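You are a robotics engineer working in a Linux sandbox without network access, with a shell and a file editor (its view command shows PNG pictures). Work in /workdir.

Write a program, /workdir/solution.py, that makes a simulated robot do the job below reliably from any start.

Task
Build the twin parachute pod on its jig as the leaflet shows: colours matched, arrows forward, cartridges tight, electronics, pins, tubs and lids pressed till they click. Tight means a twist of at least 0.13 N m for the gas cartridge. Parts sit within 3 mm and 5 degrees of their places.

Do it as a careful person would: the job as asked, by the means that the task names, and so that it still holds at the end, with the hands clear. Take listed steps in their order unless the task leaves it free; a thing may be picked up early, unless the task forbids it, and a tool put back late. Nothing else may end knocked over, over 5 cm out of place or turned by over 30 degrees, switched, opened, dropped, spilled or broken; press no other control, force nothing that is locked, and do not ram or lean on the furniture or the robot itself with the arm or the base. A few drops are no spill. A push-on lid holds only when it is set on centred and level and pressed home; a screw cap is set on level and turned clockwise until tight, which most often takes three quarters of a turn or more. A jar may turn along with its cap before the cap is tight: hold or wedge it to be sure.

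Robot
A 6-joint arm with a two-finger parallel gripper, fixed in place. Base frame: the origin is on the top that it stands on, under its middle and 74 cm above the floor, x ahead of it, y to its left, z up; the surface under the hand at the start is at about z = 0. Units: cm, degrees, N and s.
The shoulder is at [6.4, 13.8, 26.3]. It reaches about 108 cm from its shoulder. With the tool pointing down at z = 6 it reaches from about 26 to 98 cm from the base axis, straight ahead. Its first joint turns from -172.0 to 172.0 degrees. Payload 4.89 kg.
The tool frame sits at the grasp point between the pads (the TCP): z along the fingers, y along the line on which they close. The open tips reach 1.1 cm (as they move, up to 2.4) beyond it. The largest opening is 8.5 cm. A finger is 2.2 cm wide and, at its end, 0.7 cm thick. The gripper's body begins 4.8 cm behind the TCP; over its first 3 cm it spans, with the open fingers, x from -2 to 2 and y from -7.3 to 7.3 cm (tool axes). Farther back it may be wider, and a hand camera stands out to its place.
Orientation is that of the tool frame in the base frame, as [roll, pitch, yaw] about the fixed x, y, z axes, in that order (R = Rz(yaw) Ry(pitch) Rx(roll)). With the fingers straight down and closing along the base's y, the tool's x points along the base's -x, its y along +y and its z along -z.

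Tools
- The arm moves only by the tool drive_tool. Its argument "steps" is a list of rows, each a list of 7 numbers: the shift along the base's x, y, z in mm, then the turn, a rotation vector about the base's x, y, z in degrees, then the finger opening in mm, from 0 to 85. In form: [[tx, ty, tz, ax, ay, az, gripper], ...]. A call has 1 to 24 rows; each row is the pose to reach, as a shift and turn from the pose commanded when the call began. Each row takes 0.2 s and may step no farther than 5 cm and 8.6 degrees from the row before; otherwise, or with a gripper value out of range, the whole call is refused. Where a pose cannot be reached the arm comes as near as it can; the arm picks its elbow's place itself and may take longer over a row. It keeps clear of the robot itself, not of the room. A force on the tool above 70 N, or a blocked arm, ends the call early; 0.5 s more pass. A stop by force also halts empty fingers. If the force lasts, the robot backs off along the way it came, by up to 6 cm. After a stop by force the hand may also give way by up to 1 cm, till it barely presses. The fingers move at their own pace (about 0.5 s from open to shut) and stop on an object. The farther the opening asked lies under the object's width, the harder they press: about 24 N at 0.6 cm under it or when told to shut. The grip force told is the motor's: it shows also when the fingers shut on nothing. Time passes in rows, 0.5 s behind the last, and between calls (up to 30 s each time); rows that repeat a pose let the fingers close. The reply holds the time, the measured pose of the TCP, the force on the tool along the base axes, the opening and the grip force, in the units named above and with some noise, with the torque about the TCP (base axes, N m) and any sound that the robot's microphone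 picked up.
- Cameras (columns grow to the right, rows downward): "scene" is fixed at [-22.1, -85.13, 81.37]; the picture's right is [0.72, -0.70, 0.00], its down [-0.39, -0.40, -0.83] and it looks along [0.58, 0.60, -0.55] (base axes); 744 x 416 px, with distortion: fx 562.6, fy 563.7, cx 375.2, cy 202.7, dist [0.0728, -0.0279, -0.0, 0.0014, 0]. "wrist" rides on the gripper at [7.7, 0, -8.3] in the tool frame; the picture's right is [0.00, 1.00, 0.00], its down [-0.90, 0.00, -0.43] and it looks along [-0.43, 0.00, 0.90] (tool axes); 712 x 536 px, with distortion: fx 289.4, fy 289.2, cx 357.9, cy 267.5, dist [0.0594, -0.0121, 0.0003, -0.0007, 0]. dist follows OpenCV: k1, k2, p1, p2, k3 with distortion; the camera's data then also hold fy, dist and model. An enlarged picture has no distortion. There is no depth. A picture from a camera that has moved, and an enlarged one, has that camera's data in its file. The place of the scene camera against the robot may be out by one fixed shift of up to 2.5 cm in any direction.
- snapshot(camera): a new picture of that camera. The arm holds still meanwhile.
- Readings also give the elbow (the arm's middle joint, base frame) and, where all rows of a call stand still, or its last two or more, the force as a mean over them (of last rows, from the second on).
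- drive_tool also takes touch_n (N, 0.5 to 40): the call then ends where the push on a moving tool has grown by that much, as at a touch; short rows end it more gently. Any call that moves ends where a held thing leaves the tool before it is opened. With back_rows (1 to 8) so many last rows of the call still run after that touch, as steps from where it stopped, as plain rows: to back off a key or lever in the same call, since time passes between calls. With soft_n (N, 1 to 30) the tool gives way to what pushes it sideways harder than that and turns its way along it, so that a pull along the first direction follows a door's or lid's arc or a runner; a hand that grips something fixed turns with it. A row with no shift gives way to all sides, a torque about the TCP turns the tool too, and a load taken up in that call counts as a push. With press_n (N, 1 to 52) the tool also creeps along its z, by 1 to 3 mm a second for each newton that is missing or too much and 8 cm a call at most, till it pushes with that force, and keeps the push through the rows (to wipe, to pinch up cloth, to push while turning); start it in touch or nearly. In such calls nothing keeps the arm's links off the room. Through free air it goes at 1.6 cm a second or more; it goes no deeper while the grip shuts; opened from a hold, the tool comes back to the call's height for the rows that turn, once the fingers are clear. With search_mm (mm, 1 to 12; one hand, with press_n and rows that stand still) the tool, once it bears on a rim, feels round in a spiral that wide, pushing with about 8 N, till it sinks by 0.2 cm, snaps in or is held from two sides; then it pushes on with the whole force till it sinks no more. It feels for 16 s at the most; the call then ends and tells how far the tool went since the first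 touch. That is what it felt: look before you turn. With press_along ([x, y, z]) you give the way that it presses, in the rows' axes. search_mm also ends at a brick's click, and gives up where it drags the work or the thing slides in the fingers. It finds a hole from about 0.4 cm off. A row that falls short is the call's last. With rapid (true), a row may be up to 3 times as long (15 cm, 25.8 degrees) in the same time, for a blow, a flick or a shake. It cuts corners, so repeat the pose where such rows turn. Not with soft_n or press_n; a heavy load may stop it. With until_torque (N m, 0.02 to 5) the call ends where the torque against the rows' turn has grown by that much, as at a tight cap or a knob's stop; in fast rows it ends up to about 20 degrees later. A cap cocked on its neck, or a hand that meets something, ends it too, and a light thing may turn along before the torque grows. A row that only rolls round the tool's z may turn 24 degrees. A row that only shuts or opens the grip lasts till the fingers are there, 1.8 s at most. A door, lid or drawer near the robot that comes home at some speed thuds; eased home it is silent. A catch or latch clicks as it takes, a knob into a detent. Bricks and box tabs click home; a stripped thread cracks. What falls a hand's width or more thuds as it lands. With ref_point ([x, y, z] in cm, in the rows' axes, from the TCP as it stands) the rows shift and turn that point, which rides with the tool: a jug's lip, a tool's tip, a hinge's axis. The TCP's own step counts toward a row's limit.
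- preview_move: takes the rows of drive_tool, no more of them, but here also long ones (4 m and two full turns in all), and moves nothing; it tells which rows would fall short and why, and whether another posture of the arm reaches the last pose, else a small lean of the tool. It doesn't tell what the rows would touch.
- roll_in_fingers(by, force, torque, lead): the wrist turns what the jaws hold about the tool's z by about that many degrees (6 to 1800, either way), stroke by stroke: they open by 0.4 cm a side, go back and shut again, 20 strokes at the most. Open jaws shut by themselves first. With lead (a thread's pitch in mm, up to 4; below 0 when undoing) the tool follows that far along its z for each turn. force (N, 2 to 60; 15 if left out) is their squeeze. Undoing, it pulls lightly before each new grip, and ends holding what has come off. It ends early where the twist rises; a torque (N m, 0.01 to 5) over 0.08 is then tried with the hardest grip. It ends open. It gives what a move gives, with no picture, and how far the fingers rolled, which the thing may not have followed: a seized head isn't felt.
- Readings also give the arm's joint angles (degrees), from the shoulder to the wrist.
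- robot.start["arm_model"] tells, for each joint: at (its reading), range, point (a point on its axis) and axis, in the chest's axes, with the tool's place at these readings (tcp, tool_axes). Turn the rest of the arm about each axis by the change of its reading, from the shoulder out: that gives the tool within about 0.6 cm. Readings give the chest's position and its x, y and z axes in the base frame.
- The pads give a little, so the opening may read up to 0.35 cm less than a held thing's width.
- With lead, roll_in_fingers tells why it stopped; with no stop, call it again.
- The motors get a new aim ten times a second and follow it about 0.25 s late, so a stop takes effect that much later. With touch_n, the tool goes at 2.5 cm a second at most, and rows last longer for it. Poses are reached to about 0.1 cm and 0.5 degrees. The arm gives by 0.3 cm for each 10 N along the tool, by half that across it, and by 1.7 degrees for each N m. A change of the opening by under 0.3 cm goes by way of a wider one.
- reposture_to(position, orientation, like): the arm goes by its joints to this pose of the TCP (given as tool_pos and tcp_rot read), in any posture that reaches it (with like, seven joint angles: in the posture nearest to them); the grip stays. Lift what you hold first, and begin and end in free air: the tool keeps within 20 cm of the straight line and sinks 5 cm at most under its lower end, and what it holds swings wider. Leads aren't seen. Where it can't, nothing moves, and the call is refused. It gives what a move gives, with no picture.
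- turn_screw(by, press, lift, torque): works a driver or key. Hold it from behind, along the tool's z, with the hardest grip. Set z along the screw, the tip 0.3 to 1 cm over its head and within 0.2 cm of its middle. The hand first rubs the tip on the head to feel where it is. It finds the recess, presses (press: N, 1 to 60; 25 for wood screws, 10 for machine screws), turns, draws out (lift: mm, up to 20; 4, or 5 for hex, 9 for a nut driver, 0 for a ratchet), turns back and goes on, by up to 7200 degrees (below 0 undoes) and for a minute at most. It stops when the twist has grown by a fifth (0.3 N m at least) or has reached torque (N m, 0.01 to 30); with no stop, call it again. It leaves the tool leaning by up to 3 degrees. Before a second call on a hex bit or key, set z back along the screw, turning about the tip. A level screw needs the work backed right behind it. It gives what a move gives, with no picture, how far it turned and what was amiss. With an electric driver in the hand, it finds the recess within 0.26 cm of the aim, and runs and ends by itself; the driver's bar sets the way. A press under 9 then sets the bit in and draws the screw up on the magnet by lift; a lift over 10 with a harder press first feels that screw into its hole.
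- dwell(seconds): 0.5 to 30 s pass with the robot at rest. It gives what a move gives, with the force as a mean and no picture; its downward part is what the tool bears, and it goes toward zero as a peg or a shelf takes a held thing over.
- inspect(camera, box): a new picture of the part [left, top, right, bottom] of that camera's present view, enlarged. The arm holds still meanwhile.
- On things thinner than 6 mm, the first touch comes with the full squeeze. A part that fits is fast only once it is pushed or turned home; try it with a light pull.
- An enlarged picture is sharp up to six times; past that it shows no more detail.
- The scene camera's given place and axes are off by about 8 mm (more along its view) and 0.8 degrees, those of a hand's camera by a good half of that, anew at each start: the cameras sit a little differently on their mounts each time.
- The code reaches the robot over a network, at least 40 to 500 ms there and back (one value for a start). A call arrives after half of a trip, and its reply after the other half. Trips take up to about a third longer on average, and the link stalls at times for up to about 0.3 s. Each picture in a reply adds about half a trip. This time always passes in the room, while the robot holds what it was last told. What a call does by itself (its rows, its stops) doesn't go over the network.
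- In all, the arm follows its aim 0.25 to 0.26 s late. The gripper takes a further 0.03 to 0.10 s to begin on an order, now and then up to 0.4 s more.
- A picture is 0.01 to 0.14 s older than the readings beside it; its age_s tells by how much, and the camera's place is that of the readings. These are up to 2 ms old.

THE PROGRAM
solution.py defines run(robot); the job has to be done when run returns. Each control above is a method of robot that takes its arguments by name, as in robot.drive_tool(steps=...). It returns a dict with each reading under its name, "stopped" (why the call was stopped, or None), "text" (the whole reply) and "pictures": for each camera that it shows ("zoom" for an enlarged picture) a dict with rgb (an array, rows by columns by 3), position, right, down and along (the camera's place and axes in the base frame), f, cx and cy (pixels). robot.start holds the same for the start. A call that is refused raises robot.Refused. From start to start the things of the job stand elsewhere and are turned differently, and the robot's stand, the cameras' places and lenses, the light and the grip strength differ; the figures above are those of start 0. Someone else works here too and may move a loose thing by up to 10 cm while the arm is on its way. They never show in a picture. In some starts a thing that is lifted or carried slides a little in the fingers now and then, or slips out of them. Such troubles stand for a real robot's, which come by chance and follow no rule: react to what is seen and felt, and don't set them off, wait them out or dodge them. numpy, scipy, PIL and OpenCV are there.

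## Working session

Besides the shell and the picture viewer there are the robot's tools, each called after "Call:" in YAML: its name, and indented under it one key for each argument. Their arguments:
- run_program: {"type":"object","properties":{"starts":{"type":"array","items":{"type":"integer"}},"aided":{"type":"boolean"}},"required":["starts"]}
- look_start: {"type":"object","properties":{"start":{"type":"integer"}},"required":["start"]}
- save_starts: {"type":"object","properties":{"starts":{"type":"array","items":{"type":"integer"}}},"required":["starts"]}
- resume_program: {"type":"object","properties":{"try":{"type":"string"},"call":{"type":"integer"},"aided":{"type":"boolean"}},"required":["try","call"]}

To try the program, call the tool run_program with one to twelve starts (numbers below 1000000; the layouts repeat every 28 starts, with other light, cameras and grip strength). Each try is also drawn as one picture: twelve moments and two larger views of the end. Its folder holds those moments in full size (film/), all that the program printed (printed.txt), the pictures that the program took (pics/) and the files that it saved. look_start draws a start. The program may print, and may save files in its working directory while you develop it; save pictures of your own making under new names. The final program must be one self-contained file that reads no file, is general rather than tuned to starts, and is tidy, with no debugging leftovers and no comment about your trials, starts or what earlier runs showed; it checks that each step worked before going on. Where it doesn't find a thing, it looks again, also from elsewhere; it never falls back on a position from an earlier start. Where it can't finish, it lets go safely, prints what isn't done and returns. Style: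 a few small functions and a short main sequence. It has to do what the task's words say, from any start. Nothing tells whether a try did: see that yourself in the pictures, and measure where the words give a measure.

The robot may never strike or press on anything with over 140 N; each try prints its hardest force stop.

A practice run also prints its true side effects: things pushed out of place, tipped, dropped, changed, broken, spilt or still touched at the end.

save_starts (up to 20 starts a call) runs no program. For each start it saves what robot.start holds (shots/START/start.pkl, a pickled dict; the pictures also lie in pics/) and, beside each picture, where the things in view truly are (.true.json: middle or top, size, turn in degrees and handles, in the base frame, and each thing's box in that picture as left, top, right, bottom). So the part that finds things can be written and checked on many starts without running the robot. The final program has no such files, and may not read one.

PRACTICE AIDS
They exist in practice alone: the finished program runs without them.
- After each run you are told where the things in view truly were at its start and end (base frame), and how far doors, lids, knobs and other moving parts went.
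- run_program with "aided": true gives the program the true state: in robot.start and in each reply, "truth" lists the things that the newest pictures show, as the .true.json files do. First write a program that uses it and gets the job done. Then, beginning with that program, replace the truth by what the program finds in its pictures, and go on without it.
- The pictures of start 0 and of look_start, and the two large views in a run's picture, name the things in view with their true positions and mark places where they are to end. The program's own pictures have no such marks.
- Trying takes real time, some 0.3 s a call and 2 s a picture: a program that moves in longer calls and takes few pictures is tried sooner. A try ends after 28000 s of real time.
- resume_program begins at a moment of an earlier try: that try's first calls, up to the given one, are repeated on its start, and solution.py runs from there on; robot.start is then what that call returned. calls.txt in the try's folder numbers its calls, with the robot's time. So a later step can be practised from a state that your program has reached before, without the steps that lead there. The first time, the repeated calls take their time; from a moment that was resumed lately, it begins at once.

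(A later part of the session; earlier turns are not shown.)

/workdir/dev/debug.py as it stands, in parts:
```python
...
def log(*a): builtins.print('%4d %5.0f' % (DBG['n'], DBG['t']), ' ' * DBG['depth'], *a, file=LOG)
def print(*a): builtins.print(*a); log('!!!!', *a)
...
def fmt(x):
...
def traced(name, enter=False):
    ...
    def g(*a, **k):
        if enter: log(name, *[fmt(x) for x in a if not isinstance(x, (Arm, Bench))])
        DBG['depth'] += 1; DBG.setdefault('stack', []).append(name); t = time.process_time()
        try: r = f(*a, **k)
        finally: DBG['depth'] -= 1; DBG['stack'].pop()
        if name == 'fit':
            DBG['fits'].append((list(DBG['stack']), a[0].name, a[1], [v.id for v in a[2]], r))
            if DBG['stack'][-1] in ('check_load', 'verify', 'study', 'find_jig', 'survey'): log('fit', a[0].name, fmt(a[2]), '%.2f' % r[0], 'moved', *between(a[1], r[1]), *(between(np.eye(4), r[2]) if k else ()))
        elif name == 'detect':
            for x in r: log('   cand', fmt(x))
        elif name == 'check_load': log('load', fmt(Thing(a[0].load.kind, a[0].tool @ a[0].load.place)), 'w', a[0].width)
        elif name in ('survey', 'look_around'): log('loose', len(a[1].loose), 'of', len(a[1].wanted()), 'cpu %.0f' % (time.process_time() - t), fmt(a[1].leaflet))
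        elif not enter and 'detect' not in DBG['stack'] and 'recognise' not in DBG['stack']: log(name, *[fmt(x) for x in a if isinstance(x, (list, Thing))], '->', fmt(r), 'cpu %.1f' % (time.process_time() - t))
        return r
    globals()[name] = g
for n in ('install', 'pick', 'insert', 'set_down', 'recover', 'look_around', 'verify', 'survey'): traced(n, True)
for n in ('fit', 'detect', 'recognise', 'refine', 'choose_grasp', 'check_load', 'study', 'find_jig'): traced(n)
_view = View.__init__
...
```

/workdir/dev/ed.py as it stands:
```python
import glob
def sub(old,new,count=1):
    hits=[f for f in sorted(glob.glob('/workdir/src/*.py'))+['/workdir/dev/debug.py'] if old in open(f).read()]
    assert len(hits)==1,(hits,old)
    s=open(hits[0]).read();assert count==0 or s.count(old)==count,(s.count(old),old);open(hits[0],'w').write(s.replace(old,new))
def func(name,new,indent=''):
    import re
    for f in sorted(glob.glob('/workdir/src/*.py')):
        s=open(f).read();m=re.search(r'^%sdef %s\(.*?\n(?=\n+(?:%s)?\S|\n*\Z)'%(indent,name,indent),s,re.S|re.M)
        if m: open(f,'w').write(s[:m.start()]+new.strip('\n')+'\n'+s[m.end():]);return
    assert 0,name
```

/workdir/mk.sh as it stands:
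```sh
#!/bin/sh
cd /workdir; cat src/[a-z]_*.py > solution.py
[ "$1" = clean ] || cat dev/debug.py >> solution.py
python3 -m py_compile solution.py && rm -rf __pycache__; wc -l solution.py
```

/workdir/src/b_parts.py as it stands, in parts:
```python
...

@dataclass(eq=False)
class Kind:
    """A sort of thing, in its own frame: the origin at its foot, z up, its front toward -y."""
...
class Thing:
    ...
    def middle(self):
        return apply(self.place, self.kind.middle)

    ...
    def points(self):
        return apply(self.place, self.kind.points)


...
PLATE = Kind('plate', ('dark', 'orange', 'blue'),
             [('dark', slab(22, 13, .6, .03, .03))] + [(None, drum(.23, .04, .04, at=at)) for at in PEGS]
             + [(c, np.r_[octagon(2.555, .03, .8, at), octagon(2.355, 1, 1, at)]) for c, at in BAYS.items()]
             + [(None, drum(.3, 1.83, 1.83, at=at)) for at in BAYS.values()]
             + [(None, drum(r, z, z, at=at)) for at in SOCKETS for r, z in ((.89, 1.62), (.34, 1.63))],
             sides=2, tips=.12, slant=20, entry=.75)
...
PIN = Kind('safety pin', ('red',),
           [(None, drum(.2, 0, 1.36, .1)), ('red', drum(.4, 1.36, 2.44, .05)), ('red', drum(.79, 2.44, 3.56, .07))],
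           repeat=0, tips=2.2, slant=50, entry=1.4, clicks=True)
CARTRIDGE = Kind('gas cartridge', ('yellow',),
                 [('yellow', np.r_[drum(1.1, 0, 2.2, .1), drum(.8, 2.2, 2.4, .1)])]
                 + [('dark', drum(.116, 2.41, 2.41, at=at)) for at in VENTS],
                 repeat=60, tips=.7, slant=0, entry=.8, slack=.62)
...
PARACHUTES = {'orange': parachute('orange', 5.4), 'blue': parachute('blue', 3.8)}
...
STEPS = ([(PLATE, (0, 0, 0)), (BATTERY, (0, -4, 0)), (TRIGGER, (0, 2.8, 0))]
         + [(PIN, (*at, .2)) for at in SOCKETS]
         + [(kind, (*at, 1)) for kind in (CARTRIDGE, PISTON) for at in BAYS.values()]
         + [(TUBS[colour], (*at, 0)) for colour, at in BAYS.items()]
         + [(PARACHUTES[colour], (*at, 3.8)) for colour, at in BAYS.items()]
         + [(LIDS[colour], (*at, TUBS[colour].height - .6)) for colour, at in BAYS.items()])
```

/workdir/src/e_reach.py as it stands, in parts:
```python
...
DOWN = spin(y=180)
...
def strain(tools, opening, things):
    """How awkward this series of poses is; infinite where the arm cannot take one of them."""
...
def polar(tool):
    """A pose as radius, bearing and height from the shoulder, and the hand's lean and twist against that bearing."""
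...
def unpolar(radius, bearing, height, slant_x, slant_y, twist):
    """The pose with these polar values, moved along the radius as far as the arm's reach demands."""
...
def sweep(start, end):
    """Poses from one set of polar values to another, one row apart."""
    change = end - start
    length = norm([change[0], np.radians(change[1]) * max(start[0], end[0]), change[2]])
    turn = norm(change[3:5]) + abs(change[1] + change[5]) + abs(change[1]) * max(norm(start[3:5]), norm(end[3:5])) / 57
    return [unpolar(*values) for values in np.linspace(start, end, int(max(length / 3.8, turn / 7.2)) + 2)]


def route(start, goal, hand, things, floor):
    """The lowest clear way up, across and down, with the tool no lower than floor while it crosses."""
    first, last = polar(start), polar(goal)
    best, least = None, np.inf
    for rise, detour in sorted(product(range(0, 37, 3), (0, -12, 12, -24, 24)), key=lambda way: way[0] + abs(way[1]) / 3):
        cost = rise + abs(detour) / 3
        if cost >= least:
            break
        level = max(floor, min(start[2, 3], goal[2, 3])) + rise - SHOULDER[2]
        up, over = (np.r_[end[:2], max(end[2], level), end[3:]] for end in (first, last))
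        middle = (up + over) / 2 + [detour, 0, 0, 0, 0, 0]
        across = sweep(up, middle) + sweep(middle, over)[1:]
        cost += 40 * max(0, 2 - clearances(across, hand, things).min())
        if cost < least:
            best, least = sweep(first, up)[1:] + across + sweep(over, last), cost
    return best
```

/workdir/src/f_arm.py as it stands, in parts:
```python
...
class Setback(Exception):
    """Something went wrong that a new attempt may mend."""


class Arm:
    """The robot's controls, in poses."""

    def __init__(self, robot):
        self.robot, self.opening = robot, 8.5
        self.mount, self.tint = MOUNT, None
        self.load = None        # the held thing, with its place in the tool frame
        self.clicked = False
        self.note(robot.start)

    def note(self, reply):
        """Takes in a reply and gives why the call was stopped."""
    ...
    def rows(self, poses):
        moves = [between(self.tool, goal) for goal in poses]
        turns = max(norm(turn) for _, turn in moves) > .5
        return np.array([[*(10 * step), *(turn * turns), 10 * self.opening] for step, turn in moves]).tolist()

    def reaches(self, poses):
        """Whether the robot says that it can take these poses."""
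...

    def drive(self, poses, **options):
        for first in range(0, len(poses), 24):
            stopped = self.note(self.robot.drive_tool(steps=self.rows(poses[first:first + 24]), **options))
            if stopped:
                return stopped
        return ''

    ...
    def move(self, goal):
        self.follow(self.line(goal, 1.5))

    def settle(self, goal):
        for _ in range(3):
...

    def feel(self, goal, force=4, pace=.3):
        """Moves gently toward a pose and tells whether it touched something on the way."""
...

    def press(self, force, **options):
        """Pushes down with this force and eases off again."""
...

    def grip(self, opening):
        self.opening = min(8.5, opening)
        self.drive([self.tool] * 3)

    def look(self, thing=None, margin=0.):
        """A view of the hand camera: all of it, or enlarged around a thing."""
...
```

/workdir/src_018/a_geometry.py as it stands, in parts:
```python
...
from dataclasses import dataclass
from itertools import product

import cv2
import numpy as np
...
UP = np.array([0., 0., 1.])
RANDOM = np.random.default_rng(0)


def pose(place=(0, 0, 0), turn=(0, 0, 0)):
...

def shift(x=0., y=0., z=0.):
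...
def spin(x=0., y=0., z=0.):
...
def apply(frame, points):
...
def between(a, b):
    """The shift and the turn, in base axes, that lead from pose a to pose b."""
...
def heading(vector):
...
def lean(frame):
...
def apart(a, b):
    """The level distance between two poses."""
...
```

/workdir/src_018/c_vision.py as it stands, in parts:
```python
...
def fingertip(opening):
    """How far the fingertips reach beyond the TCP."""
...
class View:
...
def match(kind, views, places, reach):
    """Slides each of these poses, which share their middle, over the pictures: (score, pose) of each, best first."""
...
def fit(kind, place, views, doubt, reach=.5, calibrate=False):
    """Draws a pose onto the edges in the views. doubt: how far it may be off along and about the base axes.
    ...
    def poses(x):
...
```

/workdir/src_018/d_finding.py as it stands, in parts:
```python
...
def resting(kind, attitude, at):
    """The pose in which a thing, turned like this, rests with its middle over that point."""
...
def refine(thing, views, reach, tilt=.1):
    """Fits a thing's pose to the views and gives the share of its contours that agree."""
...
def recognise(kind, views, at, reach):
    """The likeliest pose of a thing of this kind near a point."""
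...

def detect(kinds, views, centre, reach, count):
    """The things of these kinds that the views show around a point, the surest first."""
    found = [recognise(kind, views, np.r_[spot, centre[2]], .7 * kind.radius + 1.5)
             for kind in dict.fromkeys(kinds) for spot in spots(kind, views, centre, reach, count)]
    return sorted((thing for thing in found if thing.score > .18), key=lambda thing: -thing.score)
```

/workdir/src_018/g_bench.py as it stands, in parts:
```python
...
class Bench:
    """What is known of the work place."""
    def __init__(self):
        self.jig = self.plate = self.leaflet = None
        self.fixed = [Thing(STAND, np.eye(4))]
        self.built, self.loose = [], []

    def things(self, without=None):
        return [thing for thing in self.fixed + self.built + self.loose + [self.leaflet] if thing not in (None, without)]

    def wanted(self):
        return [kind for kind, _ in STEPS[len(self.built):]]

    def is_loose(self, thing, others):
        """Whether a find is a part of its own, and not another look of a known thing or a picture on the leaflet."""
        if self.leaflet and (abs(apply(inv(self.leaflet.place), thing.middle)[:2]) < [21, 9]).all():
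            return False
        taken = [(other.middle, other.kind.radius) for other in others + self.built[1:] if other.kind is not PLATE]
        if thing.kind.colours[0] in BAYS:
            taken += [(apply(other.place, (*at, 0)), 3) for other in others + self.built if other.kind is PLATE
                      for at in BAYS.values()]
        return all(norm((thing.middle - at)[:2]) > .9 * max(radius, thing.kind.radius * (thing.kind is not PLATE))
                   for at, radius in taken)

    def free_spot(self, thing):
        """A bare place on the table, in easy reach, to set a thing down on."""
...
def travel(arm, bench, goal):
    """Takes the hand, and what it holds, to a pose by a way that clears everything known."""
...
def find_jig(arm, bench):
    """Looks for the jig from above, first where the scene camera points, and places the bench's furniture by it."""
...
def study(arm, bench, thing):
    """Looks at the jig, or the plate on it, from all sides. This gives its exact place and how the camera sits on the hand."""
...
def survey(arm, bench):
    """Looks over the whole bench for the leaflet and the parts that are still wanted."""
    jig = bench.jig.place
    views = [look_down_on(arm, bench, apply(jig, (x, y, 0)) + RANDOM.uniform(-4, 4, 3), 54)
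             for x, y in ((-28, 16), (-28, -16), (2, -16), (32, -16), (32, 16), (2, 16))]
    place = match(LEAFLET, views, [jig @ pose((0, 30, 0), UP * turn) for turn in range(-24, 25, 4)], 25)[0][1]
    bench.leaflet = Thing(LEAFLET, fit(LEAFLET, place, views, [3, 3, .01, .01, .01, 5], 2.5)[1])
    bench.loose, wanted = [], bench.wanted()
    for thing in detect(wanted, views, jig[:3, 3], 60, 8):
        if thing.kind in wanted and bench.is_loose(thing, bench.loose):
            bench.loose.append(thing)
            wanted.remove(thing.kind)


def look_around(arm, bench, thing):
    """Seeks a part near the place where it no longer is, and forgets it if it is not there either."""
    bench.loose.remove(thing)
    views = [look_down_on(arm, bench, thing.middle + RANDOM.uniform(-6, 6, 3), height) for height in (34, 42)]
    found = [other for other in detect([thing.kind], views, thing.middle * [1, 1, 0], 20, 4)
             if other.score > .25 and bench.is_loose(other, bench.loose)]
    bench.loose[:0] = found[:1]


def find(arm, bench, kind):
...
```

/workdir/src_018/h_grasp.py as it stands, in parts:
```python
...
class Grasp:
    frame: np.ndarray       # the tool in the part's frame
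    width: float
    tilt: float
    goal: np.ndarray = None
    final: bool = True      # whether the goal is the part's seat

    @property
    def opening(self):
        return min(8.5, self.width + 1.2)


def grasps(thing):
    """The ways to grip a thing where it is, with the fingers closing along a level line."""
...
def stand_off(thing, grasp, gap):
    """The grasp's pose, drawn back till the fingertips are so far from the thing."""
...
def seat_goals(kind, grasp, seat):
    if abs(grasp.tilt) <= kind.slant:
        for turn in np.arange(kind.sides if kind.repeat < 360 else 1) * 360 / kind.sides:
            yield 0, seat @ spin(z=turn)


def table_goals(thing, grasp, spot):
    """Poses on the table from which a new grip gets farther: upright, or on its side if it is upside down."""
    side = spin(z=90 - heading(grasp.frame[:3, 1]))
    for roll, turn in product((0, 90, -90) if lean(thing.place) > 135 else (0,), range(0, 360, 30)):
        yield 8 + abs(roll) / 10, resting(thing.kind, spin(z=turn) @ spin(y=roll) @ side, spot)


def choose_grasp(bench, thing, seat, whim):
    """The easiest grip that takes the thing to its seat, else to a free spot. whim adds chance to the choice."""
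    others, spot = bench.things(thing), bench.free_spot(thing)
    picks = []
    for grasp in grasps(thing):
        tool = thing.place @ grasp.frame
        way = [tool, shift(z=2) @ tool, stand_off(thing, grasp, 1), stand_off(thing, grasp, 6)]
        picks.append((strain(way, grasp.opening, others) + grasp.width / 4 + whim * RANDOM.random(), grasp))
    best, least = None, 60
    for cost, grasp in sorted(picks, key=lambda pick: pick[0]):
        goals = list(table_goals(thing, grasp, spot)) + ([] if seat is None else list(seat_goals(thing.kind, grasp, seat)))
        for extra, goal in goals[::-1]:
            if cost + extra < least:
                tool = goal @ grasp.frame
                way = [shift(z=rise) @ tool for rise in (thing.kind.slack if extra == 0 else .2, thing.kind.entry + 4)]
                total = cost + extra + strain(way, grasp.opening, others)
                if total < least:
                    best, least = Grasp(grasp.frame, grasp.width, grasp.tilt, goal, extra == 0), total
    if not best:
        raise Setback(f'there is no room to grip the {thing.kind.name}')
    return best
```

```bash
cd /workdir && python3 - <<'E'
exec(open('dev/ed.py').read())
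func('table_goals','''
def table_goals(thing, grasp, spot):
    """Poses on the table, with a cost: low where a new grip gets farther from them, high where the thing only moves."""
    side = spin(z=90 - heading(grasp.frame[:3, 1]))
    costs = {76: 8} if thing.kind is PIN else {0: 8, 90: 16 if lean(thing.place) > 135 else 30, 180: 40}
    for roll, sign, turn in product(costs, (1, -1), range(0, 360, 30)):
        if sign > 0 or roll % 180:
            yield costs[roll], resting(thing.kind, spin(z=turn) @ spin(y=sign * roll) @ side, spot)


def with_goal(grasp, goals, kind, things, limit):
    """The cost of the easiest of these goals and the grip with that goal, if one costs less than the limit."""
    best = None
    for extra, goal in goals:
        if extra < limit:
            way = [shift(z=rise) @ goal @ grasp.frame for rise in (.2 if extra else kind.slack, kind.entry + 4)]
            cost = extra + strain(way, grasp.opening, things)
            if cost < limit:
                limit, best = cost, Grasp(grasp.frame, grasp.width, grasp.tilt, goal, not extra)
    return limit, best
''')
func('choose_grasp','''
def choose_grasp(arm, bench, thing, seat, whim):
    """The easiest grip that takes the thing to its seat, else to a free spot. whim adds chance to the choice."""
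    others, spot = bench.things(thing), bench.free_spot(thing)
    picks, ways = [], []
    for grasp in grasps(thing):
        tool = thing.place @ grasp.frame
        way = [tool, shift(z=2) @ tool, stand_off(thing, grasp, 1), stand_off(thing, grasp, 6)]
        picks.append((strain(way, grasp.opening, others) + grasp.width / 4 + whim * RANDOM.random(), grasp))
    for cost, grasp in sorted(picks + [(HARDEST, None)], key=first):
        while ways and ways[0][0] <= cost:
            best = ways.pop(0)[1]
            if (arm.reaches([stand_off(thing, best, 6), thing.place @ best.frame])
                    and arm.reaches([shift(z=rise) @ best.goal @ best.frame for rise in (thing.kind.entry + 3, 0)])):
                return best
        if not grasp:
            raise Crowded(f'there is no room to grip the {thing.kind.name}')
        goals = [*seat_goals(thing.kind, grasp, seat), *table_goals(thing, grasp, spot)]
        extra, planned = with_goal(grasp, goals, thing.kind, others, (ways[0][0] + 1 if ways else HARDEST) - cost)
        if planned:
            ways = sorted(ways + [(cost + extra, planned)], key=first)
''')
sub("    if abs(grasp.tilt) <= kind.slant:","    if seat is not None and abs(grasp.tilt) <= kind.slant:")
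sub("@dataclass\nclass Grasp:","HARDEST = 60                # the most that a grip may cost\n\n\n@dataclass\nclass Grasp:")
sub("    tilt: float\n","    tilt: float = 0\n")
sub("from itertools import product\n","from itertools import product\nfrom operator import itemgetter\n")
sub("RANDOM = np.random.default_rng(0)\n","RANDOM = np.random.default_rng(0)\nfirst = itemgetter(0)\n")
sub("""    first, last = polar(start), polar(goal)""","""    begin, end = polar(start), polar(goal)""")
sub("(np.r_[end[:2], max(end[2], level), end[3:]] for end in (first, last))","(np.r_[at[:2], max(at[2], level), at[3:]] for at in (begin, end))")
sub("sweep(first, up)[1:] + across + sweep(over, last)","sweep(begin, up)[1:] + across + sweep(over, end)")
sub("""for first in range(0, len(poses), 24):
            stopped = self.note(self.robot.drive_tool(steps=self.rows(poses[first:first + 24]), **options))""","""for begin in range(0, len(poses), 24):
            stopped = self.note(self.robot.drive_tool(steps=self.rows(poses[begin:begin + 24]), **options))""")
sub('''    """Something went wrong that a new attempt may mend."""
''','''    """Something went wrong that a new attempt may mend."""


class Crowded(Setback):
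    """A part cannot be gripped where it is."""
''')
sub("def detect(kinds, views, centre, reach, count):","def detect(kinds, views, centre, reach, count, floor):")
sub("np.r_[spot, centre[2]], .7 * kind.radius + 1.5)","np.r_[spot, floor(spot)], .7 * kind.radius + 1.5)")
sub("    def is_loose(self","""    def floor(self, spot):
        \"\"\"The height of what a thing at this spot would rest on.\"\"\"
        x, y, _ = apply(inv(self.jig.place), (*spot[:2], 0))
        return 2.2 if abs(x) < 11 and abs(y) < 6.4 else .6 if abs(x) < 12 and abs(y + 1) < 8.5 else 0

    def is_loose(self""")
sub("detect(wanted, views, jig[:3, 3], 60, 8)","detect(wanted, views, jig[:3, 3], 60, 8, bench.floor)")
sub("thing.middle * [1, 1, 0], 20, 4)","thing.middle * [1, 1, 0], 24, 6, bench.floor)")
sub("    def wanted(self):","""    def seat(self):
        \"\"\"The pose in which the next part belongs.\"\"\"
        return (self.built[0].place if self.built else self.jig.place @ shift(z=2.3)) @ pose(STEPS[len(self.built)][1])

    def wanted(self):""")
sub("self.jig = self.plate = self.leaflet = None","self.jig = self.leaflet = None")
E
cat > src/i_task.py <<'E'
# ---------------------------------------------------------------- handling a part

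def align(thing, former):
    """Of the poses in which the thing looks the same, takes the one nearest to its former pose."""
    twist, step = heading((inv(thing.place) @ former)[:3, 1]) - 90, thing.kind.repeat
    thing.place = thing.place @ spin(z=round(twist / step) * step if step else twist)


def approach(arm, bench, thing, seat, whim):
    """Brings the open hand over a part and measures it from near by. Gives the grip, or None if the part is gone."""
    for _ in range(4):
        grasp = choose_grasp(arm, bench, thing, seat, whim)
        arm.opening = 8.5
        travel(arm, bench, stand_off(thing, grasp, 9 if thing.kind is PLATE else 6))
        views, former = [arm.look(thing, 3)], thing.place
        found = recognise(thing.kind, views, np.r_[thing.middle[:2], max(0, thing.points[:, 2].min())], 3)
        if found.score < .3:
            return None
        thing.place = found.place
        align(thing, former)
        step, turn = between(former, thing.place)
        awkward = strain([thing.place @ grasp.frame], grasp.opening, bench.things(thing)) > HARDEST
        if norm(step) > 1.5 or norm(turn) > 32 or awkward:
            continue
        arm.opening = grasp.opening
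        arm.settle(stand_off(thing, grasp, 1.5))
        views.append(arm.look(thing, 1))
        if refine(Thing(thing.kind, thing.place), views[1:], .4) > .35:
            refine(thing, views, .3, 3 if thing.kind is PLATE or lean(thing.place) > 35 else .1)
            align(thing, former)
            return grasp
    return None


def pick(arm, bench, thing, grasp):
    arm.settle(stand_off(thing, grasp, .5))
    tool = thing.place @ grasp.frame
    if arm.feel(tool, pace=.4) and norm(between(arm.tool, tool)[0]) > .4:
        raise Setback(f'the fingers met something on their way to the {thing.kind.name}')
    miss = apply(inv(arm.tool), tool[:3, 3])
    arm.grip(0)
    if abs(arm.width - grasp.width + .05) > .3:
        raise Setback(f'the fingers did not close on the {thing.kind.name}')
    arm.load = Thing(thing.kind, shift(miss[0], 0, miss[2]) @ inv(grasp.frame))
    bench.loose.remove(thing)


def slides(kind):
    """How a held part may have slid, the least first: its drop and pivot, and the doubt that is left in both."""
    yield from ((0, 0, .08, .01), (0, 0, .5, .01))
    ways = product(np.arange(0, kind.height - kind.tips, .8), range(-42, 43, 6))
    for drop, pivot in sorted(ways, key=lambda way: way[0] + abs(way[1]) / 10):
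        yield drop, pivot, .5, 8


def check_load(arm):
    """Measures how the part sits in the fingers. Its score tells how well the picture bears that out."""
    load = arm.load
    frame = load.place @ spin(z=heading(load.place[1, :3]) - 90)
    view = arm.look(Thing(load.kind, arm.tool @ load.place), 1.3)
    view.camera = inv(frame) @ arm.mount
    former, pads = load.place, apply(inv(frame), UP * (fingertip(arm.width) - .9))
    twist, load.score = 5 if load.kind.sides == 24 else .5, .35
    for rank, (drop, pivot, play, tilt) in enumerate(slides(load.kind)):
        guess = pose(pads, (0, pivot, 0)) @ pose(-pads - UP * drop) @ inv(frame) @ former
        support, place, _ = fit(load.kind, guess, [view], [play, .05, play, .01, tilt, twist], play + .15)
        score = support - .035 * min(rank, 3)
        if score > load.score:
            load.score, load.place = score, frame @ place
        if rank >= 2 and load.score > .72:
            break
    align(load, former)


def carry(arm, bench, goal, height):
    """Brings the held part so high over its goal, and gives the tool's pose that has it in the goal."""
    arm.move(unpolar(*polar(shift(z=2) @ arm.tool)))
    check_load(arm)
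    travel(arm, bench, shift(z=height) @ goal @ inv(arm.load.place))
    check_load(arm)
    return goal @ inv(arm.load.place)


def let_go(arm):
    arm.load = None
    arm.grip(arm.opening or arm.width + .9)
    arm.move(unpolar(*polar(arm.tool @ shift(z=-6))))


def set_down(arm, bench, goal):
    home = carry(arm, bench, goal, 4)
    if not arm.feel(shift(z=.6) @ home, 2.5):
        arm.feel(shift(z=-2) @ home, 2, .1)
    arm.press(2)
    bench.loose.insert(0, Thing(arm.load.kind, goal))
    let_go(arm)


# ---------------------------------------------------------------- fitting a part

def sits_well(arm, bench, home):
    """Whether the part can be fitted as it is held. A cartridge has to be on the axis that the wrist turns about."""
    load = arm.load
    if load.kind is CARTRIDGE and norm(apply(load.place, [0 * UP, load.kind.height * UP])[:, :2], axis=1).max() > .22:
        return False
    return load.score > .45 and strain([shift(z=load.kind.slack) @ home], arm.width + .9, bench.things()) < 25


def insert(arm, bench, goal):
    """Lowers the held part into its seat, feeling for it where it catches."""
    kind = arm.load.kind
    for _ in range(3):
        home = carry(arm, bench, goal, kind.entry + 2.4)
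        if not sits_well(arm, bench, home):
            raise Setback(f'the {kind.name} has slid too far in the fingers')
        arm.settle(shift(z=kind.entry + .4) @ home)
        arm.feel(shift(z=-.4) @ home, 3)
        for push in (True, True, False):
            if arm.fastened or arm.tool[2, 3] - home[2, 3] < kind.slack:
                return
            if push:
                arm.press(16 if kind.clicks else 8, search_mm=4)
    raise Setback(f'the {kind.name} did not go in')


def click_home(arm):
    """Presses till the part has clicked and stays so when it is let go. A new grip lets a canted part settle."""
    name, arm.load = arm.load.kind.name, None
    for force in (15, 20, 30, 40):
        if not arm.fastened:
            arm.grip(0)
            arm.press(force)
        arm.grip(arm.width + .9)
        if arm.fastened:
            return
    raise Setback(f'the {name} did not click')


def screw(arm):
    """Turns the cartridge down its stud till it is tight."""
    arm.load = None
    for _ in range(4):
        if 'torque asked' in arm.roll(720, torque=.2):
            return
    raise Setback('the gas cartridge did not come tight')


def tamp(arm, bench, thing):
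    """Pushes a parachute down its tub with the shut fingers and tells whether it lies on the piston."""
    top = pose(apply(thing.place, UP * (thing.kind.height - .1 + fingertip(0))), UP * heading(-arm.tool[:3, 0])) @ DOWN
    arm.opening = 0
    travel(arm, bench, shift(z=6) @ top)
    touched = arm.feel(shift(z=-.5) @ top, 5)
    if touched and arm.tool[2, 3] - top[2, 3] > .3:
        arm.press(12)
    seated = touched and abs(arm.tool[2, 3] - top[2, 3]) < .35
    arm.move(shift(z=6) @ top)
    return seated


def is_seated(arm, bench, thing):
    """Checks that a part sits in its seat, with a second look from farther off if the first one doubts it."""
    if thing.kind in PARACHUTES.values():
        return tamp(arm, bench, thing)
    arm.grip(8.5)
    doubt = [.3, .3, .5, 2, 2, 2] if thing.kind is PLATE else [.05, .05, .5, .1, .1, 20]
    for reach in (.5, .25):
        support, place, _ = fit(thing.kind, thing.place, [arm.look(thing, 1)], doubt, reach)
        step, turn = between(thing.place, place)
        if support > .35 and norm(step) < .3 and norm(turn[:2]) < 1.5 and (thing.kind.repeat < 360 or abs(turn[2]) < 4):
            return True
        arm.move(unpolar(*polar(shift(z=4) @ arm.tool)))
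    return False


def bring(arm, bench, thing, seat, whim):
    """Fits a part or, without a seat or a grip that suits it, takes it to a free spot. Tells whether it is fitted."""
    grasp = approach(arm, bench, thing, seat, whim)
    if not grasp:
        look_around(arm, bench, thing)
        return False
    pick(arm, bench, thing, grasp)
    if not grasp.final:
        set_down(arm, bench, grasp.goal)
        return False
    if thing.kind is CARTRIDGE and apart(thing.place, seat) < .5:
        arm.roll(-1400)
        arm.grip(0)
    insert(arm, bench, grasp.goal)
    thing.place = grasp.goal
    bench.loose.insert(0, thing)
    if thing.kind is CARTRIDGE:
        screw(arm)
    elif thing.kind.clicks:
        click_home(arm)
    let_go(arm)
    return True


# ---------------------------------------------------------------- the job

def recover(arm, bench):
    """Frees the hand after a setback: sets down what it still holds, and seeks what it has lost."""
    held = arm.load and Thing(arm.load.kind, arm.tool @ arm.load.place)
    if held and arm.width > .5:
        grasp = Grasp(inv(arm.load.place), arm.width)
        goals = table_goals(held, grasp, bench.free_spot(held))
        set_down(arm, bench, with_goal(grasp, goals, held.kind, bench.things(), np.inf)[1].goal)
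        return
    if held:
        former, over_seat = held.place, apart(held.place, bench.seat()) < 2
        held.place = bench.seat() if over_seat else pose(former[:3, 3] * [1, 1, 0])
        align(held, former)
        bench.loose.insert(0, held)
    if held or arm.tool[2, 3] < 20:
        let_go(arm)
    if held and not over_seat:
        look_around(arm, bench, held)


def in_the_way(bench, thing, crowded):
    """The loose parts that have to make room: those where the plate is to go, or the neighbour of a crowded part."""
    others = [other for other in bench.loose if other is not thing]
    if crowded:
        return sorted(others, key=lambda other: norm(other.middle - thing.middle) - other.kind.size)
    return [other for other in others if thing.kind is PLATE
            and (abs(apply(inv(bench.seat()), other.points)[:, :2]) < [11.8, 7.3]).all(1).any()]


def attempt(arm, bench, kind, setbacks):
    """One attempt at the next step. It may also end with a part moved aside, set upright or found anew."""
    thing, seat = find(arm, bench, kind), bench.seat()
    for other in in_the_way(bench, thing, bench.crowded)[:1]:
        bench.crowded = False
        return bring(arm, bench, other, None, setbacks)
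    fell_in = kind in PARACHUTES.values() and apart(thing.place, seat) < .5
    if fell_in or bring(arm, bench, thing, seat, setbacks):
        if is_seated(arm, bench, thing) or arm.fastened:
            bench.loose.remove(thing)
            bench.built.append(thing)
            return True
        if kind in PARACHUTES.values():
            look_around(arm, bench, thing)
        print(f'Trying again: the {kind.name} is not in its seat.')
    return False


def install(arm, bench, kind):
    """Carries out one step of the leaflet, trying anew after a setback."""
    setbacks, shaken, arm.fastened = 0, False, False
    for _ in range(20):
        try:
            if shaken:
                recover(arm, bench)
                shaken = False
            if attempt(arm, bench, kind, setbacks):
                return
        except Setback as setback:
            print(f'Trying again: {setback}.')
            setbacks, shaken, bench.crowded = setbacks + 1, True, isinstance(setback, Crowded)
    raise Setback(f'the {kind.name} could not be fitted')


def withdraw(arm):
    """Lowers what is still held till it rests, lets go and takes the hand away."""
    with suppress(Setback):
        if arm.load:
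            arm.feel(shift(z=-arm.tool[2, 3]) @ arm.tool, 2.5)
    with suppress(Setback):
        let_go(arm)
        arm.move(unpolar(*polar(shift(z=8) @ arm.tool)))


def run(robot):
    arm, bench = Arm(robot), Bench()
    try:
        find_jig(arm, bench)
        study(arm, bench, bench.jig)
        for kind, _ in STEPS:
            install(arm, bench, kind)
            if kind is PLATE:
                study(arm, bench, bench.built[0])
        print('The pod is built.')
    except (Setback, robot.Refused) as reason:
        print(f'Stopped: {reason}. Not fitted: {", ".join(kind.name for kind in bench.wanted())}.')
    withdraw(arm)
E
sed -i 's/self.clicked/self.fastened/' src/f_arm.py
python3 - <<'E'
exec(open('/workdir/dev/ed.py').read())
sub("import re\n","import re\nfrom contextlib import suppress\n")
sub("        self.built, self.loose = [], []\n","        self.built, self.loose = [], []\n        self.crowded = False\n")
sub("    def grip(self, opening):","""    def roll(self, angle, **options):
        \"\"\"Turns what is between the fingers along a cartridge's thread.\"\"\"
        stopped = self.note(self.robot.roll_in_fingers(by=angle, lead=1.25 * np.sign(angle), **options))
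        self.opening = self.width
        return stopped

    def grip(self, opening):""")
sub("for n in ('install', 'pick', 'insert', 'set_down', 'recover', 'look_around', 'verify', 'survey')","for n in ('install', 'pick', 'insert', 'set_down', 'recover', 'look_around', 'survey')")
sub("'check_load', 'study', 'find_jig'): traced(n)","'check_load', 'study', 'find_jig', 'is_seated'): traced(n)")
sub("in ('check_load', 'verify', 'study', 'find_jig', 'survey')","in ('is_seated', 'study', 'find_jig', 'survey')")
sub("        try: r = f(*a, **k)\n","        if name == 'check_load': old = a[0].load.place\n        try: r = f(*a, **k)\n")
sub("log('load', fmt(Thing(a[0].load.kind, a[0].tool @ a[0].load.place)), 'w', a[0].width)",
"DBG['fits'].append((['check_load'], a[0].load.kind.name, old, [len(DBG['views']) - 1], (a[0].load.score, a[0].load.place, 0))); log('load', 'v%d' % (len(DBG['views']) - 1), 'slid', *[x.round(2) for x in between(old, a[0].load.place)], fmt(Thing(a[0].load.kind, a[0].tool @ a[0].load.place, a[0].load.score)), 'w', a[0].width)")
sub("            DBG['fits'].append((list(","            if 'check_load' not in DBG['stack']: DBG['fits'].append((list(")
E
./mk.sh; grep -n "torque asked" runs/018_start3/log.txt | head -2 | cut -c1-500
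```

```text
1287 solution.py
160: 172   436     > roll_ {'by': 720, 'torque': 0.2, 'lead': 1.25} [29.01, -48.48, 6.29] F [-0.6, 0.1, 0.0] w 3.28 fingers rolled: 365.0 ; strokes: 5 ; stopped: the twist at the wrist rose to the torque asked for
180: 191   551     > roll_ {'by': 720, 'torque': 0.2, 'lead': 1.25} [29.0, -61.45, 6.65] F [0.1, -0.6, -0.1] w 3.27 fingers rolled: 343.0 ; strokes: 6 ; stopped: the twist at the wrist rose to the torque asked for
```

Call:
run_program:
  starts: [0,8,10,1,4,6]
  aided: true

```text
start 0: the program ran to its end; ended at 902 s after 442 calls; force stops 0; side effects: none; picture: runs/020_start0/film.png
truly, at the start (base frame, cm): carrier plate middle [34.2, -24.6, 2.8], turned 81.0 degrees; white piston middle [91.3, -18.6, 1.4], turned -86.0 degrees; orange packed parachute middle [76.2, 14.4, 2.7], turned -109.0 degrees; white piston middle [88.5, 11.5, 1.4], turned -59.0 degrees; blue packed parachute middle [95.5, -2.5, 1.9], turned -146.0 degrees; green trigger unit middle [55.9, 7.7, 1.0], turned -8.0 degrees; gas cartridge middle [60.3, -28.1, 1.2], turned -142.0 degrees; gas cartridge middle [74.5, -12.4, 1.2], turned -110.0 degrees; orange tub middle [65.5, 5.2, 5.0], turned 39.0 degrees; blue tub middle [78.1, 0.4, 4.2], turned 109.0 degrees; orange lid middle [48.6, -24.2, 0.8], turned 127.0 degrees; blue lid middle [82.0, -19.4, 0.8], turned 127.0 degrees; red safety pin middle [22.3, -15.6, 2.3], turned -5.0 degrees; red safety pin middle [39.5, 5.6, 1.8], turned 74.0 degrees; leaflet middle [45.6, 24.0, 13.3], turned 1.0 degrees
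truly, at the end (base frame, cm): carrier plate middle [55.0, -8.5, 3.1], turned 0.0 degrees; green trigger unit middle [55.0, -5.7, 3.3], turned 0.0 degrees; yellow backup battery middle [55.0, -12.5, 3.2], turned 0.0 degrees; orange tub middle [48.5, -6.0, 7.3], turned 0.0 degrees; blue tub middle [61.5, -6.0, 6.5], turned 135.0 degrees; orange lid middle [48.5, -6.0, 12.5], turned 1.0 degrees; blue lid middle [61.5, -6.0, 10.9], turned 0.0 degrees; red safety pin middle [62.0, -12.7, 4.3], turned 11.0 degrees; red safety pin middle [48.0, -12.7, 4.3], turned 43.0 degrees; leaflet middle [45.6, 24.0, 13.3], turned 1.0 degrees
Trying again: the orange parachute left the fingers.
The pod is built.

start 8: the program ran to its end; ended at 1035 s after 475 calls; force stops 0; side effects: none; picture: runs/020_start8/film.png
truly, at the start (base frame, cm): carrier plate middle [0.0, 36.8, 2.9], turned 45.0 degrees; white piston middle [61.4, 77.5, 1.4], turned 29.0 degrees; orange packed parachute middle [38.7, 79.0, 2.7], turned -140.0 degrees; white piston middle [45.1, 49.6, 1.4], turned -42.0 degrees; blue packed parachute middle [22.2, 98.0, 1.9], turned 30.0 degrees; green trigger unit middle [-18.8, 46.3, 1.0], turned 15.0 degrees; yellow backup battery middle [-1.1, 66.0, 0.9], turned 121.0 degrees; gas cartridge middle [45.4, 86.9, 1.2], turned -90.0 degrees; gas cartridge middle [30.7, 73.9, 1.2], turned -42.0 degrees; orange tub middle [47.2, 72.8, 5.0], turned 161.0 degrees; blue tub middle [32.4, 90.2, 4.2], turned 55.0 degrees; orange lid middle [39.4, 62.5, 0.8], turned -134.0 degrees; blue lid middle [23.0, 45.4, 0.8], turned -65.0 degrees; red safety pin middle [-11.9, 41.4, 1.8], turned -129.0 degrees; red safety pin middle [24.4, 58.3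, 2.4], turned -87.0 degrees; leaflet middle [-11.7, 75.9, 13.3], turned 44.0 degrees
truly, at the end (base frame, cm): carrier plate middle [16.6, 61.1, 3.1], turned 45.0 degrees; green trigger unit middle [14.6, 63.1, 3.3], turned 45.0 degrees; yellow backup battery middle [19.4, 58.3, 3.2], turned 45.0 degrees; orange tub middle [10.3, 58.3, 7.3], turned 180.0 degrees; blue tub middle [19.5, 67.5, 6.5], turned 90.0 degrees; orange lid middle [10.3, 58.3, 12.5], turned 44.0 degrees; blue lid middle [19.5, 67.5, 10.9], turned 46.0 degrees; red safety pin middle [24.5, 63.1, 4.3], turned -175.0 degrees; red safety pin middle [14.6, 53.2, 4.3], turned -138.0 degrees; leaflet middle [-11.7, 75.9, 13.3], turned 44.0 degrees
Trying again: the blue lid left the fingers.
The pod is built.

start 10: the program ran to its end; ended at 1046 s after 460 calls; force stops 0; side effects: none; picture: runs/020_start10/film.png
truly, at the start (base frame, cm): carrier plate middle [26.0, 26.0, 2.9], turned 0.0 degrees; white piston middle [102.0, 29.3, 1.4], turned 10.0 degrees; orange packed parachute middle [55.5, 47.0, 2.7], turned -28.0 degrees; white piston middle [86.6, 15.9, 1.4], turned 138.0 degrees; blue packed parachute middle [85.5, 43.3, 1.9], turned 9.0 degrees; green trigger unit middle [49.8, 19.0, 1.0], turned 74.0 degrees; yellow backup battery middle [49.0, 9.3, 0.9], turned 56.0 degrees; gas cartridge middle [68.6, 44.0, 1.2], turned 119.0 degrees; gas cartridge middle [59.6, 14.0, 1.2], turned -67.0 degrees; orange tub middle [94.2, 36.4, 5.0], turned -173.0 degrees; blue tub middle [82.6, 51.6, 4.2], turned 26.0 degrees; orange lid middle [73.9, 13.3, 0.8], turned -51.0 degrees; blue lid middle [85.2, 2.4, 0.8], turned 27.0 degrees; red safety pin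 middle [40.3, 42.0, 1.8], turned 177.0 degrees; red safety pin middle [49.3, 46.7, 1.8], turned 39.0 degrees
truly, at the end (base frame, cm): carrier plate middle [55.0, 31.5, 3.1], turned 0.0 degrees; green trigger unit middle [55.0, 34.3, 3.3], turned -1.0 degrees; yellow backup battery middle [55.0, 27.5, 3.2], turned 0.0 degrees; orange tub middle [48.5, 34.0, 7.3], turned -135.0 degrees; blue tub middle [61.5, 34.0, 6.5], turned 0.0 degrees; orange lid middle [48.5, 34.0, 12.5], turned 1.0 degrees; blue lid middle [61.5, 34.0, 10.9], turned 0.0 degrees; red safety pin middle [62.0, 27.3, 4.3], turned 148.0 degrees; red safety pin middle [48.0, 27.3, 4.3], turned 10.0 degrees; leaflet middle [45.8, 63.1, 13.3], turned 3.0 degrees
Trying again: the blue tub did not click.
The pod is built.

start 1: the program ran to its end; ended at 913 s after 466 calls; force stops 0; side effects: none; picture: runs/020_start1/film.png
truly, at the start (base frame, cm): carrier plate middle [44.0, -18.7, 2.2], turned -30.0 degrees; white piston middle [87.0, -49.2, 1.4], turned 166.0 degrees; orange packed parachute middle [67.0, -39.2, 2.7], turned -150.0 degrees; white piston middle [76.2, -27.7, 1.4], turned 153.0 degrees; green trigger unit middle [58.2, 8.4, 1.0], turned -74.0 degrees; yellow backup battery middle [62.3, 2.8, 0.9], turned -178.0 degrees; gas cartridge middle [86.2, -31.0, 1.2], turned -130.0 degrees; gas cartridge middle [74.9, -7.9, 1.2], turned -86.0 degrees; orange tub middle [91.1, -11.9, 5.0], turned 53.0 degrees; blue tub middle [78.0, -37.2, 4.2], turned 55.0 degrees; orange lid middle [74.5, -50.3, 0.8], turned 22.0 degrees; blue lid middle [95.2, -23.0, 0.8], turned -18.0 degrees; red safety pin middle [45.9, 18.0, 1.8], turned 98.0 degrees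; red safety pin middle [73.0, -18.0, 2.4], turned -71.0 degrees; mug middle [47.4, 43.1, 4.8], turned 155.0 degrees; leaflet middle [76.9, 12.0, 13.3], turned -46.0 degrees
truly, at the end (base frame, cm): carrier plate middle [61.1, -16.6, 3.1], turned -45.0 degrees; green trigger unit middle [63.1, -14.6, 3.3], turned -45.0 degrees; yellow backup battery middle [58.3, -19.4, 3.2], turned -45.0 degrees; orange tub middle [58.3, -10.2, 7.3], turned 45.0 degrees; blue tub middle [67.5, -19.4, 6.5], turned 45.0 degrees; orange lid middle [58.3, -10.2, 12.5], turned -44.0 degrees; blue lid middle [67.5, -19.4, 10.9], turned -45.0 degrees; red safety pin middle [63.1, -24.5, 4.3], turned 54.0 degrees; red safety pin middle [53.2, -14.6, 4.3], turned -163.0 degrees; leaflet middle [76.9, 12.0, 13.3], turned -46.0 degrees
The pod is built.

start 4: the program ran to its end; ended at 816 s after 416 calls; force stops 0; side effects: none; picture: runs/020_start4/film.png
truly, at the start (base frame, cm): carrier plate middle [38.0, -24.3, 2.5], turned 67.0 degrees; white piston middle [86.2, -33.5, 1.4], turned -100.0 degrees; orange packed parachute middle [87.2, -57.6, 2.7], turned 40.0 degrees; white piston middle [92.6, -40.1, 1.4], turned -70.0 degrees; blue packed parachute middle [75.6, -25.7, 1.9], turned -120.0 degrees; green trigger unit middle [44.0, -5.0, 1.0], turned -60.0 degrees; yellow backup battery middle [41.9, 15.5, 0.9], turned 140.0 degrees; gas cartridge middle [65.7, -34.3, 1.2], turned 139.0 degrees; gas cartridge middle [67.6, -68.5, 1.2], turned 73.0 degrees; orange tub middle [74.3, -48.4, 5.0], turned 160.0 degrees; blue tub middle [58.9, -50.3, 4.2], turned 148.0 degrees; orange lid middle [87.3, -22.6, 0.8], turned -46.0 degrees; blue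 lid middle [49.1, -38.3, 0.8], turned -171.0 degrees; red safety pin middle [67.3, -15.7, 1.8], turned -101.0 degrees; red safety pin middle [38.6, 3.1, 1.8], turned -67.0 degrees; leaflet middle [70.1, 4.2, 13.3], turned -45.0 degrees
truly, at the end (base frame, cm): carrier plate middle [54.0, -23.7, 3.1], turned -45.0 degrees; green trigger unit middle [56.0, -21.7, 3.3], turned -45.0 degrees; yellow backup battery middle [51.2, -26.5, 3.2], turned -45.0 degrees; orange tub middle [51.2, -17.3, 7.3], turned 180.0 degrees; blue tub middle [60.4, -26.5, 6.5], turned 135.0 degrees; orange lid middle [51.2, -17.3, 12.5], turned -44.0 degrees; blue lid middle [60.4, -26.5, 10.9], turned -45.0 degrees; red safety pin middle [46.1, -21.7, 4.3], turned -116.0 degrees; red safety pin middle [56.0, -31.6, 4.3], turned -96.0 degrees; leaflet middle [70.1, 4.2, 13.3], turned -45.0 degrees
The pod is built.

start 6: the program ran to its end; ended at 1136 s after 474 calls; force stops 0; side effects: none; picture: runs/020_start6/film.png
truly, at the start (base frame, cm): carrier plate middle [12.4, -45.0, 1.1], turned -81.0 degrees; white piston middle [9.0, -86.0, 1.4], turned 43.0 degrees; orange packed parachute middle [26.7, -78.5, 2.7], turned 45.0 degrees; white piston middle [12.4, -95.9, 1.4], turned -73.0 degrees; blue packed parachute middle [38.8, -79.8, 1.9], turned 47.0 degrees; green trigger unit middle [45.1, -44.6, 1.0], turned -84.0 degrees; yellow backup battery middle [36.0, -21.7, 0.9], turned -163.0 degrees; gas cartridge middle [26.4, -92.3, 1.2], turned 15.0 degrees; gas cartridge middle [47.0, -82.4, 1.2], turned -158.0 degrees; orange tub middle [48.4, -74.2, 5.0], turned -137.0 degrees; blue tub middle [26.7, -99.0, 4.2], turned -88.0 degrees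; orange lid middle [2.1, -69.0, 0.8], turned -132.0 degrees; blue lid middle [12.5, -64.6, 0.8], turned 110.0 degrees; red safety pin middle [43.1, -53.5, 1.8], turned 63.0 degrees; red safety pin middle [22.1, -27.6, 2.3], turned -83.0 degrees
truly, at the end (base frame, cm): carrier plate middle [31.5, -55.0, 3.1], turned -90.0 degrees; green trigger unit middle [34.3, -55.0, 3.3], turned -90.0 degrees; yellow backup battery middle [27.5, -55.0, 3.2], turned -90.0 degrees; orange tub middle [34.0, -48.5, 7.3], turned -180.0 degrees; blue tub middle [34.0, -61.5, 6.5], turned -45.0 degrees; orange lid middle [34.0, -48.5, 12.5], turned -90.0 degrees; blue lid middle [34.0, -61.5, 10.9], turned -90.0 degrees; red safety pin middle [27.3, -48.0, 4.3], turned 33.0 degrees; red safety pin middle [27.3, -62.0, 4.3], turned -128.0 degrees; leaflet middle [63.2, -46.9, 13.3], turned -93.0 degrees
Trying again: no safety pin was found.
The pod is built.
```

```bash
cd /workdir && cat > dg <<'E'
#!/usr/bin/env python3
import sys,re,glob,numpy as np
for pat in sys.argv[1:]:
  for f in sorted(glob.glob(f'/workdir/runs/{pat}/log.txt')):
    out=[];cur='';nload=0;stage=''
    for l in open(f):
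        n=l[:4].strip();t=l[11:].strip()
        if t.startswith('install'): cur=t[8:].replace('safety ','').replace('gas ','')
        if t.startswith('pick'): nload=0
        if t.split(' ')[0] in('install','pick','insert','set_down','recover','look_around','survey','choose_grasp'): stage=t.split(' ')[0]
        def add(s): out.append(f'{n}:{s}')
        if '!!!!' in t and 'is built' not in t: add(t[5:70].replace('Trying again: ','!'))
        elif t.startswith('MOVED') and stage=='choose_grasp':
            m=re.match(r'MOVED (.*?) (\[\[.*\]\]) -> (\[.*\]) (\S+)',t);d=min(np.linalg.norm(np.array(eval(m[2]))-eval(m[3]),axis=1))
            if max(p[2] for p in eval(m[2]))<5.1 and d>.8: add(f'moved {m[1]} {d:.0f} (at {cur})')
        elif t.startswith('load'):
            nload+=1;m=re.match(r'load (v\d+) slid \[(.*?)\] \[(.*?)\] <(.*?) (\d\.\d+)',t);d=np.array(m[2].split(),float);r=np.array(m[3].split(),float)
            if abs(d).max()>.25 or abs(r).max()>3 or float(m[5])<.7: add(f'slid#{nload} {m[4]} {m[1]} {np.linalg.norm(d):.1f} {np.linalg.norm(r):.0f}° s{m[5]}')
        elif t.startswith('is_seated') and 'False' in t: add('NOTSEATED '+cur)
        elif t.startswith(('set_down','look_around')): add(t.split(' ')[0])
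        elif t.startswith('loose') and stage=='survey': add('survey '+'/'.join(t.split()[1:4:2]))
        elif t.startswith('recognise'):
            s=float(re.search(r' (\d\.\d+) ',t)[1])
            if s<.5: add(f'rec {cur} {t.split()[1]} {s}')
        elif t.startswith('fit'):
            m=re.match(r'fit (.*?) \[(.*?)\] (\S+)',t)
            if float(m[3])<.5 and m[1]!='leaflet': add(f'fit {m[1]} {m[2][:4]} {m[3]}')
        elif t.startswith('>'):
            if 'search_mm' in t: add('search '+cur)
            h=re.search(r'heard: (.*?)( ;|$)',t)
            if h and not re.fullmatch(r'.{0,12}(snap|click)\S*',h[1]): add('heard '+h[1][:40])
            if re.search(r"press_n': [234]0",t): add('press'+re.search(r"press_n': (\d+)",t)[1]+' '+cur)
    print(f.split('/')[3],'|',' | '.join(out))
E
chmod +x dg; ./dg '020*'
```

```text
020_start0 | 28:survey 14/15 | 45:search plate | 74:survey 14/14 | 122:search trigger unit | 151:search pin | 174:search pin | 223:search cartridge | 249:search piston | 293:search orange tub | 318:search blue tub | 335:!the orange parachute left the fingers. | 337:look_around | 408:search orange lid | 433:search blue lid
020_start1 | 29:survey 15/15 | 41:set_down | 57:moved safety pin 4 (at plate) | 72:search plate | 123:set_down | 137:moved battery 4 (at battery) | 151:search battery | 198:search pin | 223:search pin | 294:search piston | 318:search piston | 432:search orange lid
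020_start10 | 28:survey 15/15 | 47:search plate | 92:search battery | 116:search trigger unit | 123:press20 trigger unit | 147:search pin | 172:search pin | 244:search piston | 266:search piston | 284:slid#1 orange tub v67 0.3 1° s0.91 | 308:slid#2 blue tub v73 4.7 33° s0.83 | 312:search blue tub | 319:press20 blue tub | 323:press30 blue tub | 327:press40 blue tub | 329:!the blue tub did not click. | 335:rec blue tub [v74] 0.16 | 335:look_around
020_start4 | 28:survey 15/15 | 46:search plate | 113:search trigger unit | 138:search pin | 163:search pin | 179:set_down | 250:search piston | 293:slid#2 orange tub v72 0.6 0° s0.85 | 313:slid#2 blue tub v77 1.0 0° s0.85 | 316:search blue tub | 383:search orange lid | 407:search blue lid
020_start6 | 28:survey 14/15 | 44:search plate | 104:search trigger unit | 126:search pin | 144:survey 10/11 | 156:survey 10/11 | 168:survey 10/11 | 168:!no safety pin was found. | 180:survey 11/11 | 199:search pin | 215:set_down | 262:set_down | 311:search piston | 332:search piston
020_start8 | 28:survey 15/15 | 38:set_down | 54:moved safety pin 4 (at plate) | 69:search plate | 110:search battery | 134:search trigger unit | 159:search pin | 185:search pin | 202:set_down | 230:search cartridge | 278:search piston | 302:search piston | 321:slid#2 orange tub v76 0.3 0° s0.92 | 417:search orange lid | 437:!the blue lid left the fingers. | 439:look_around
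```

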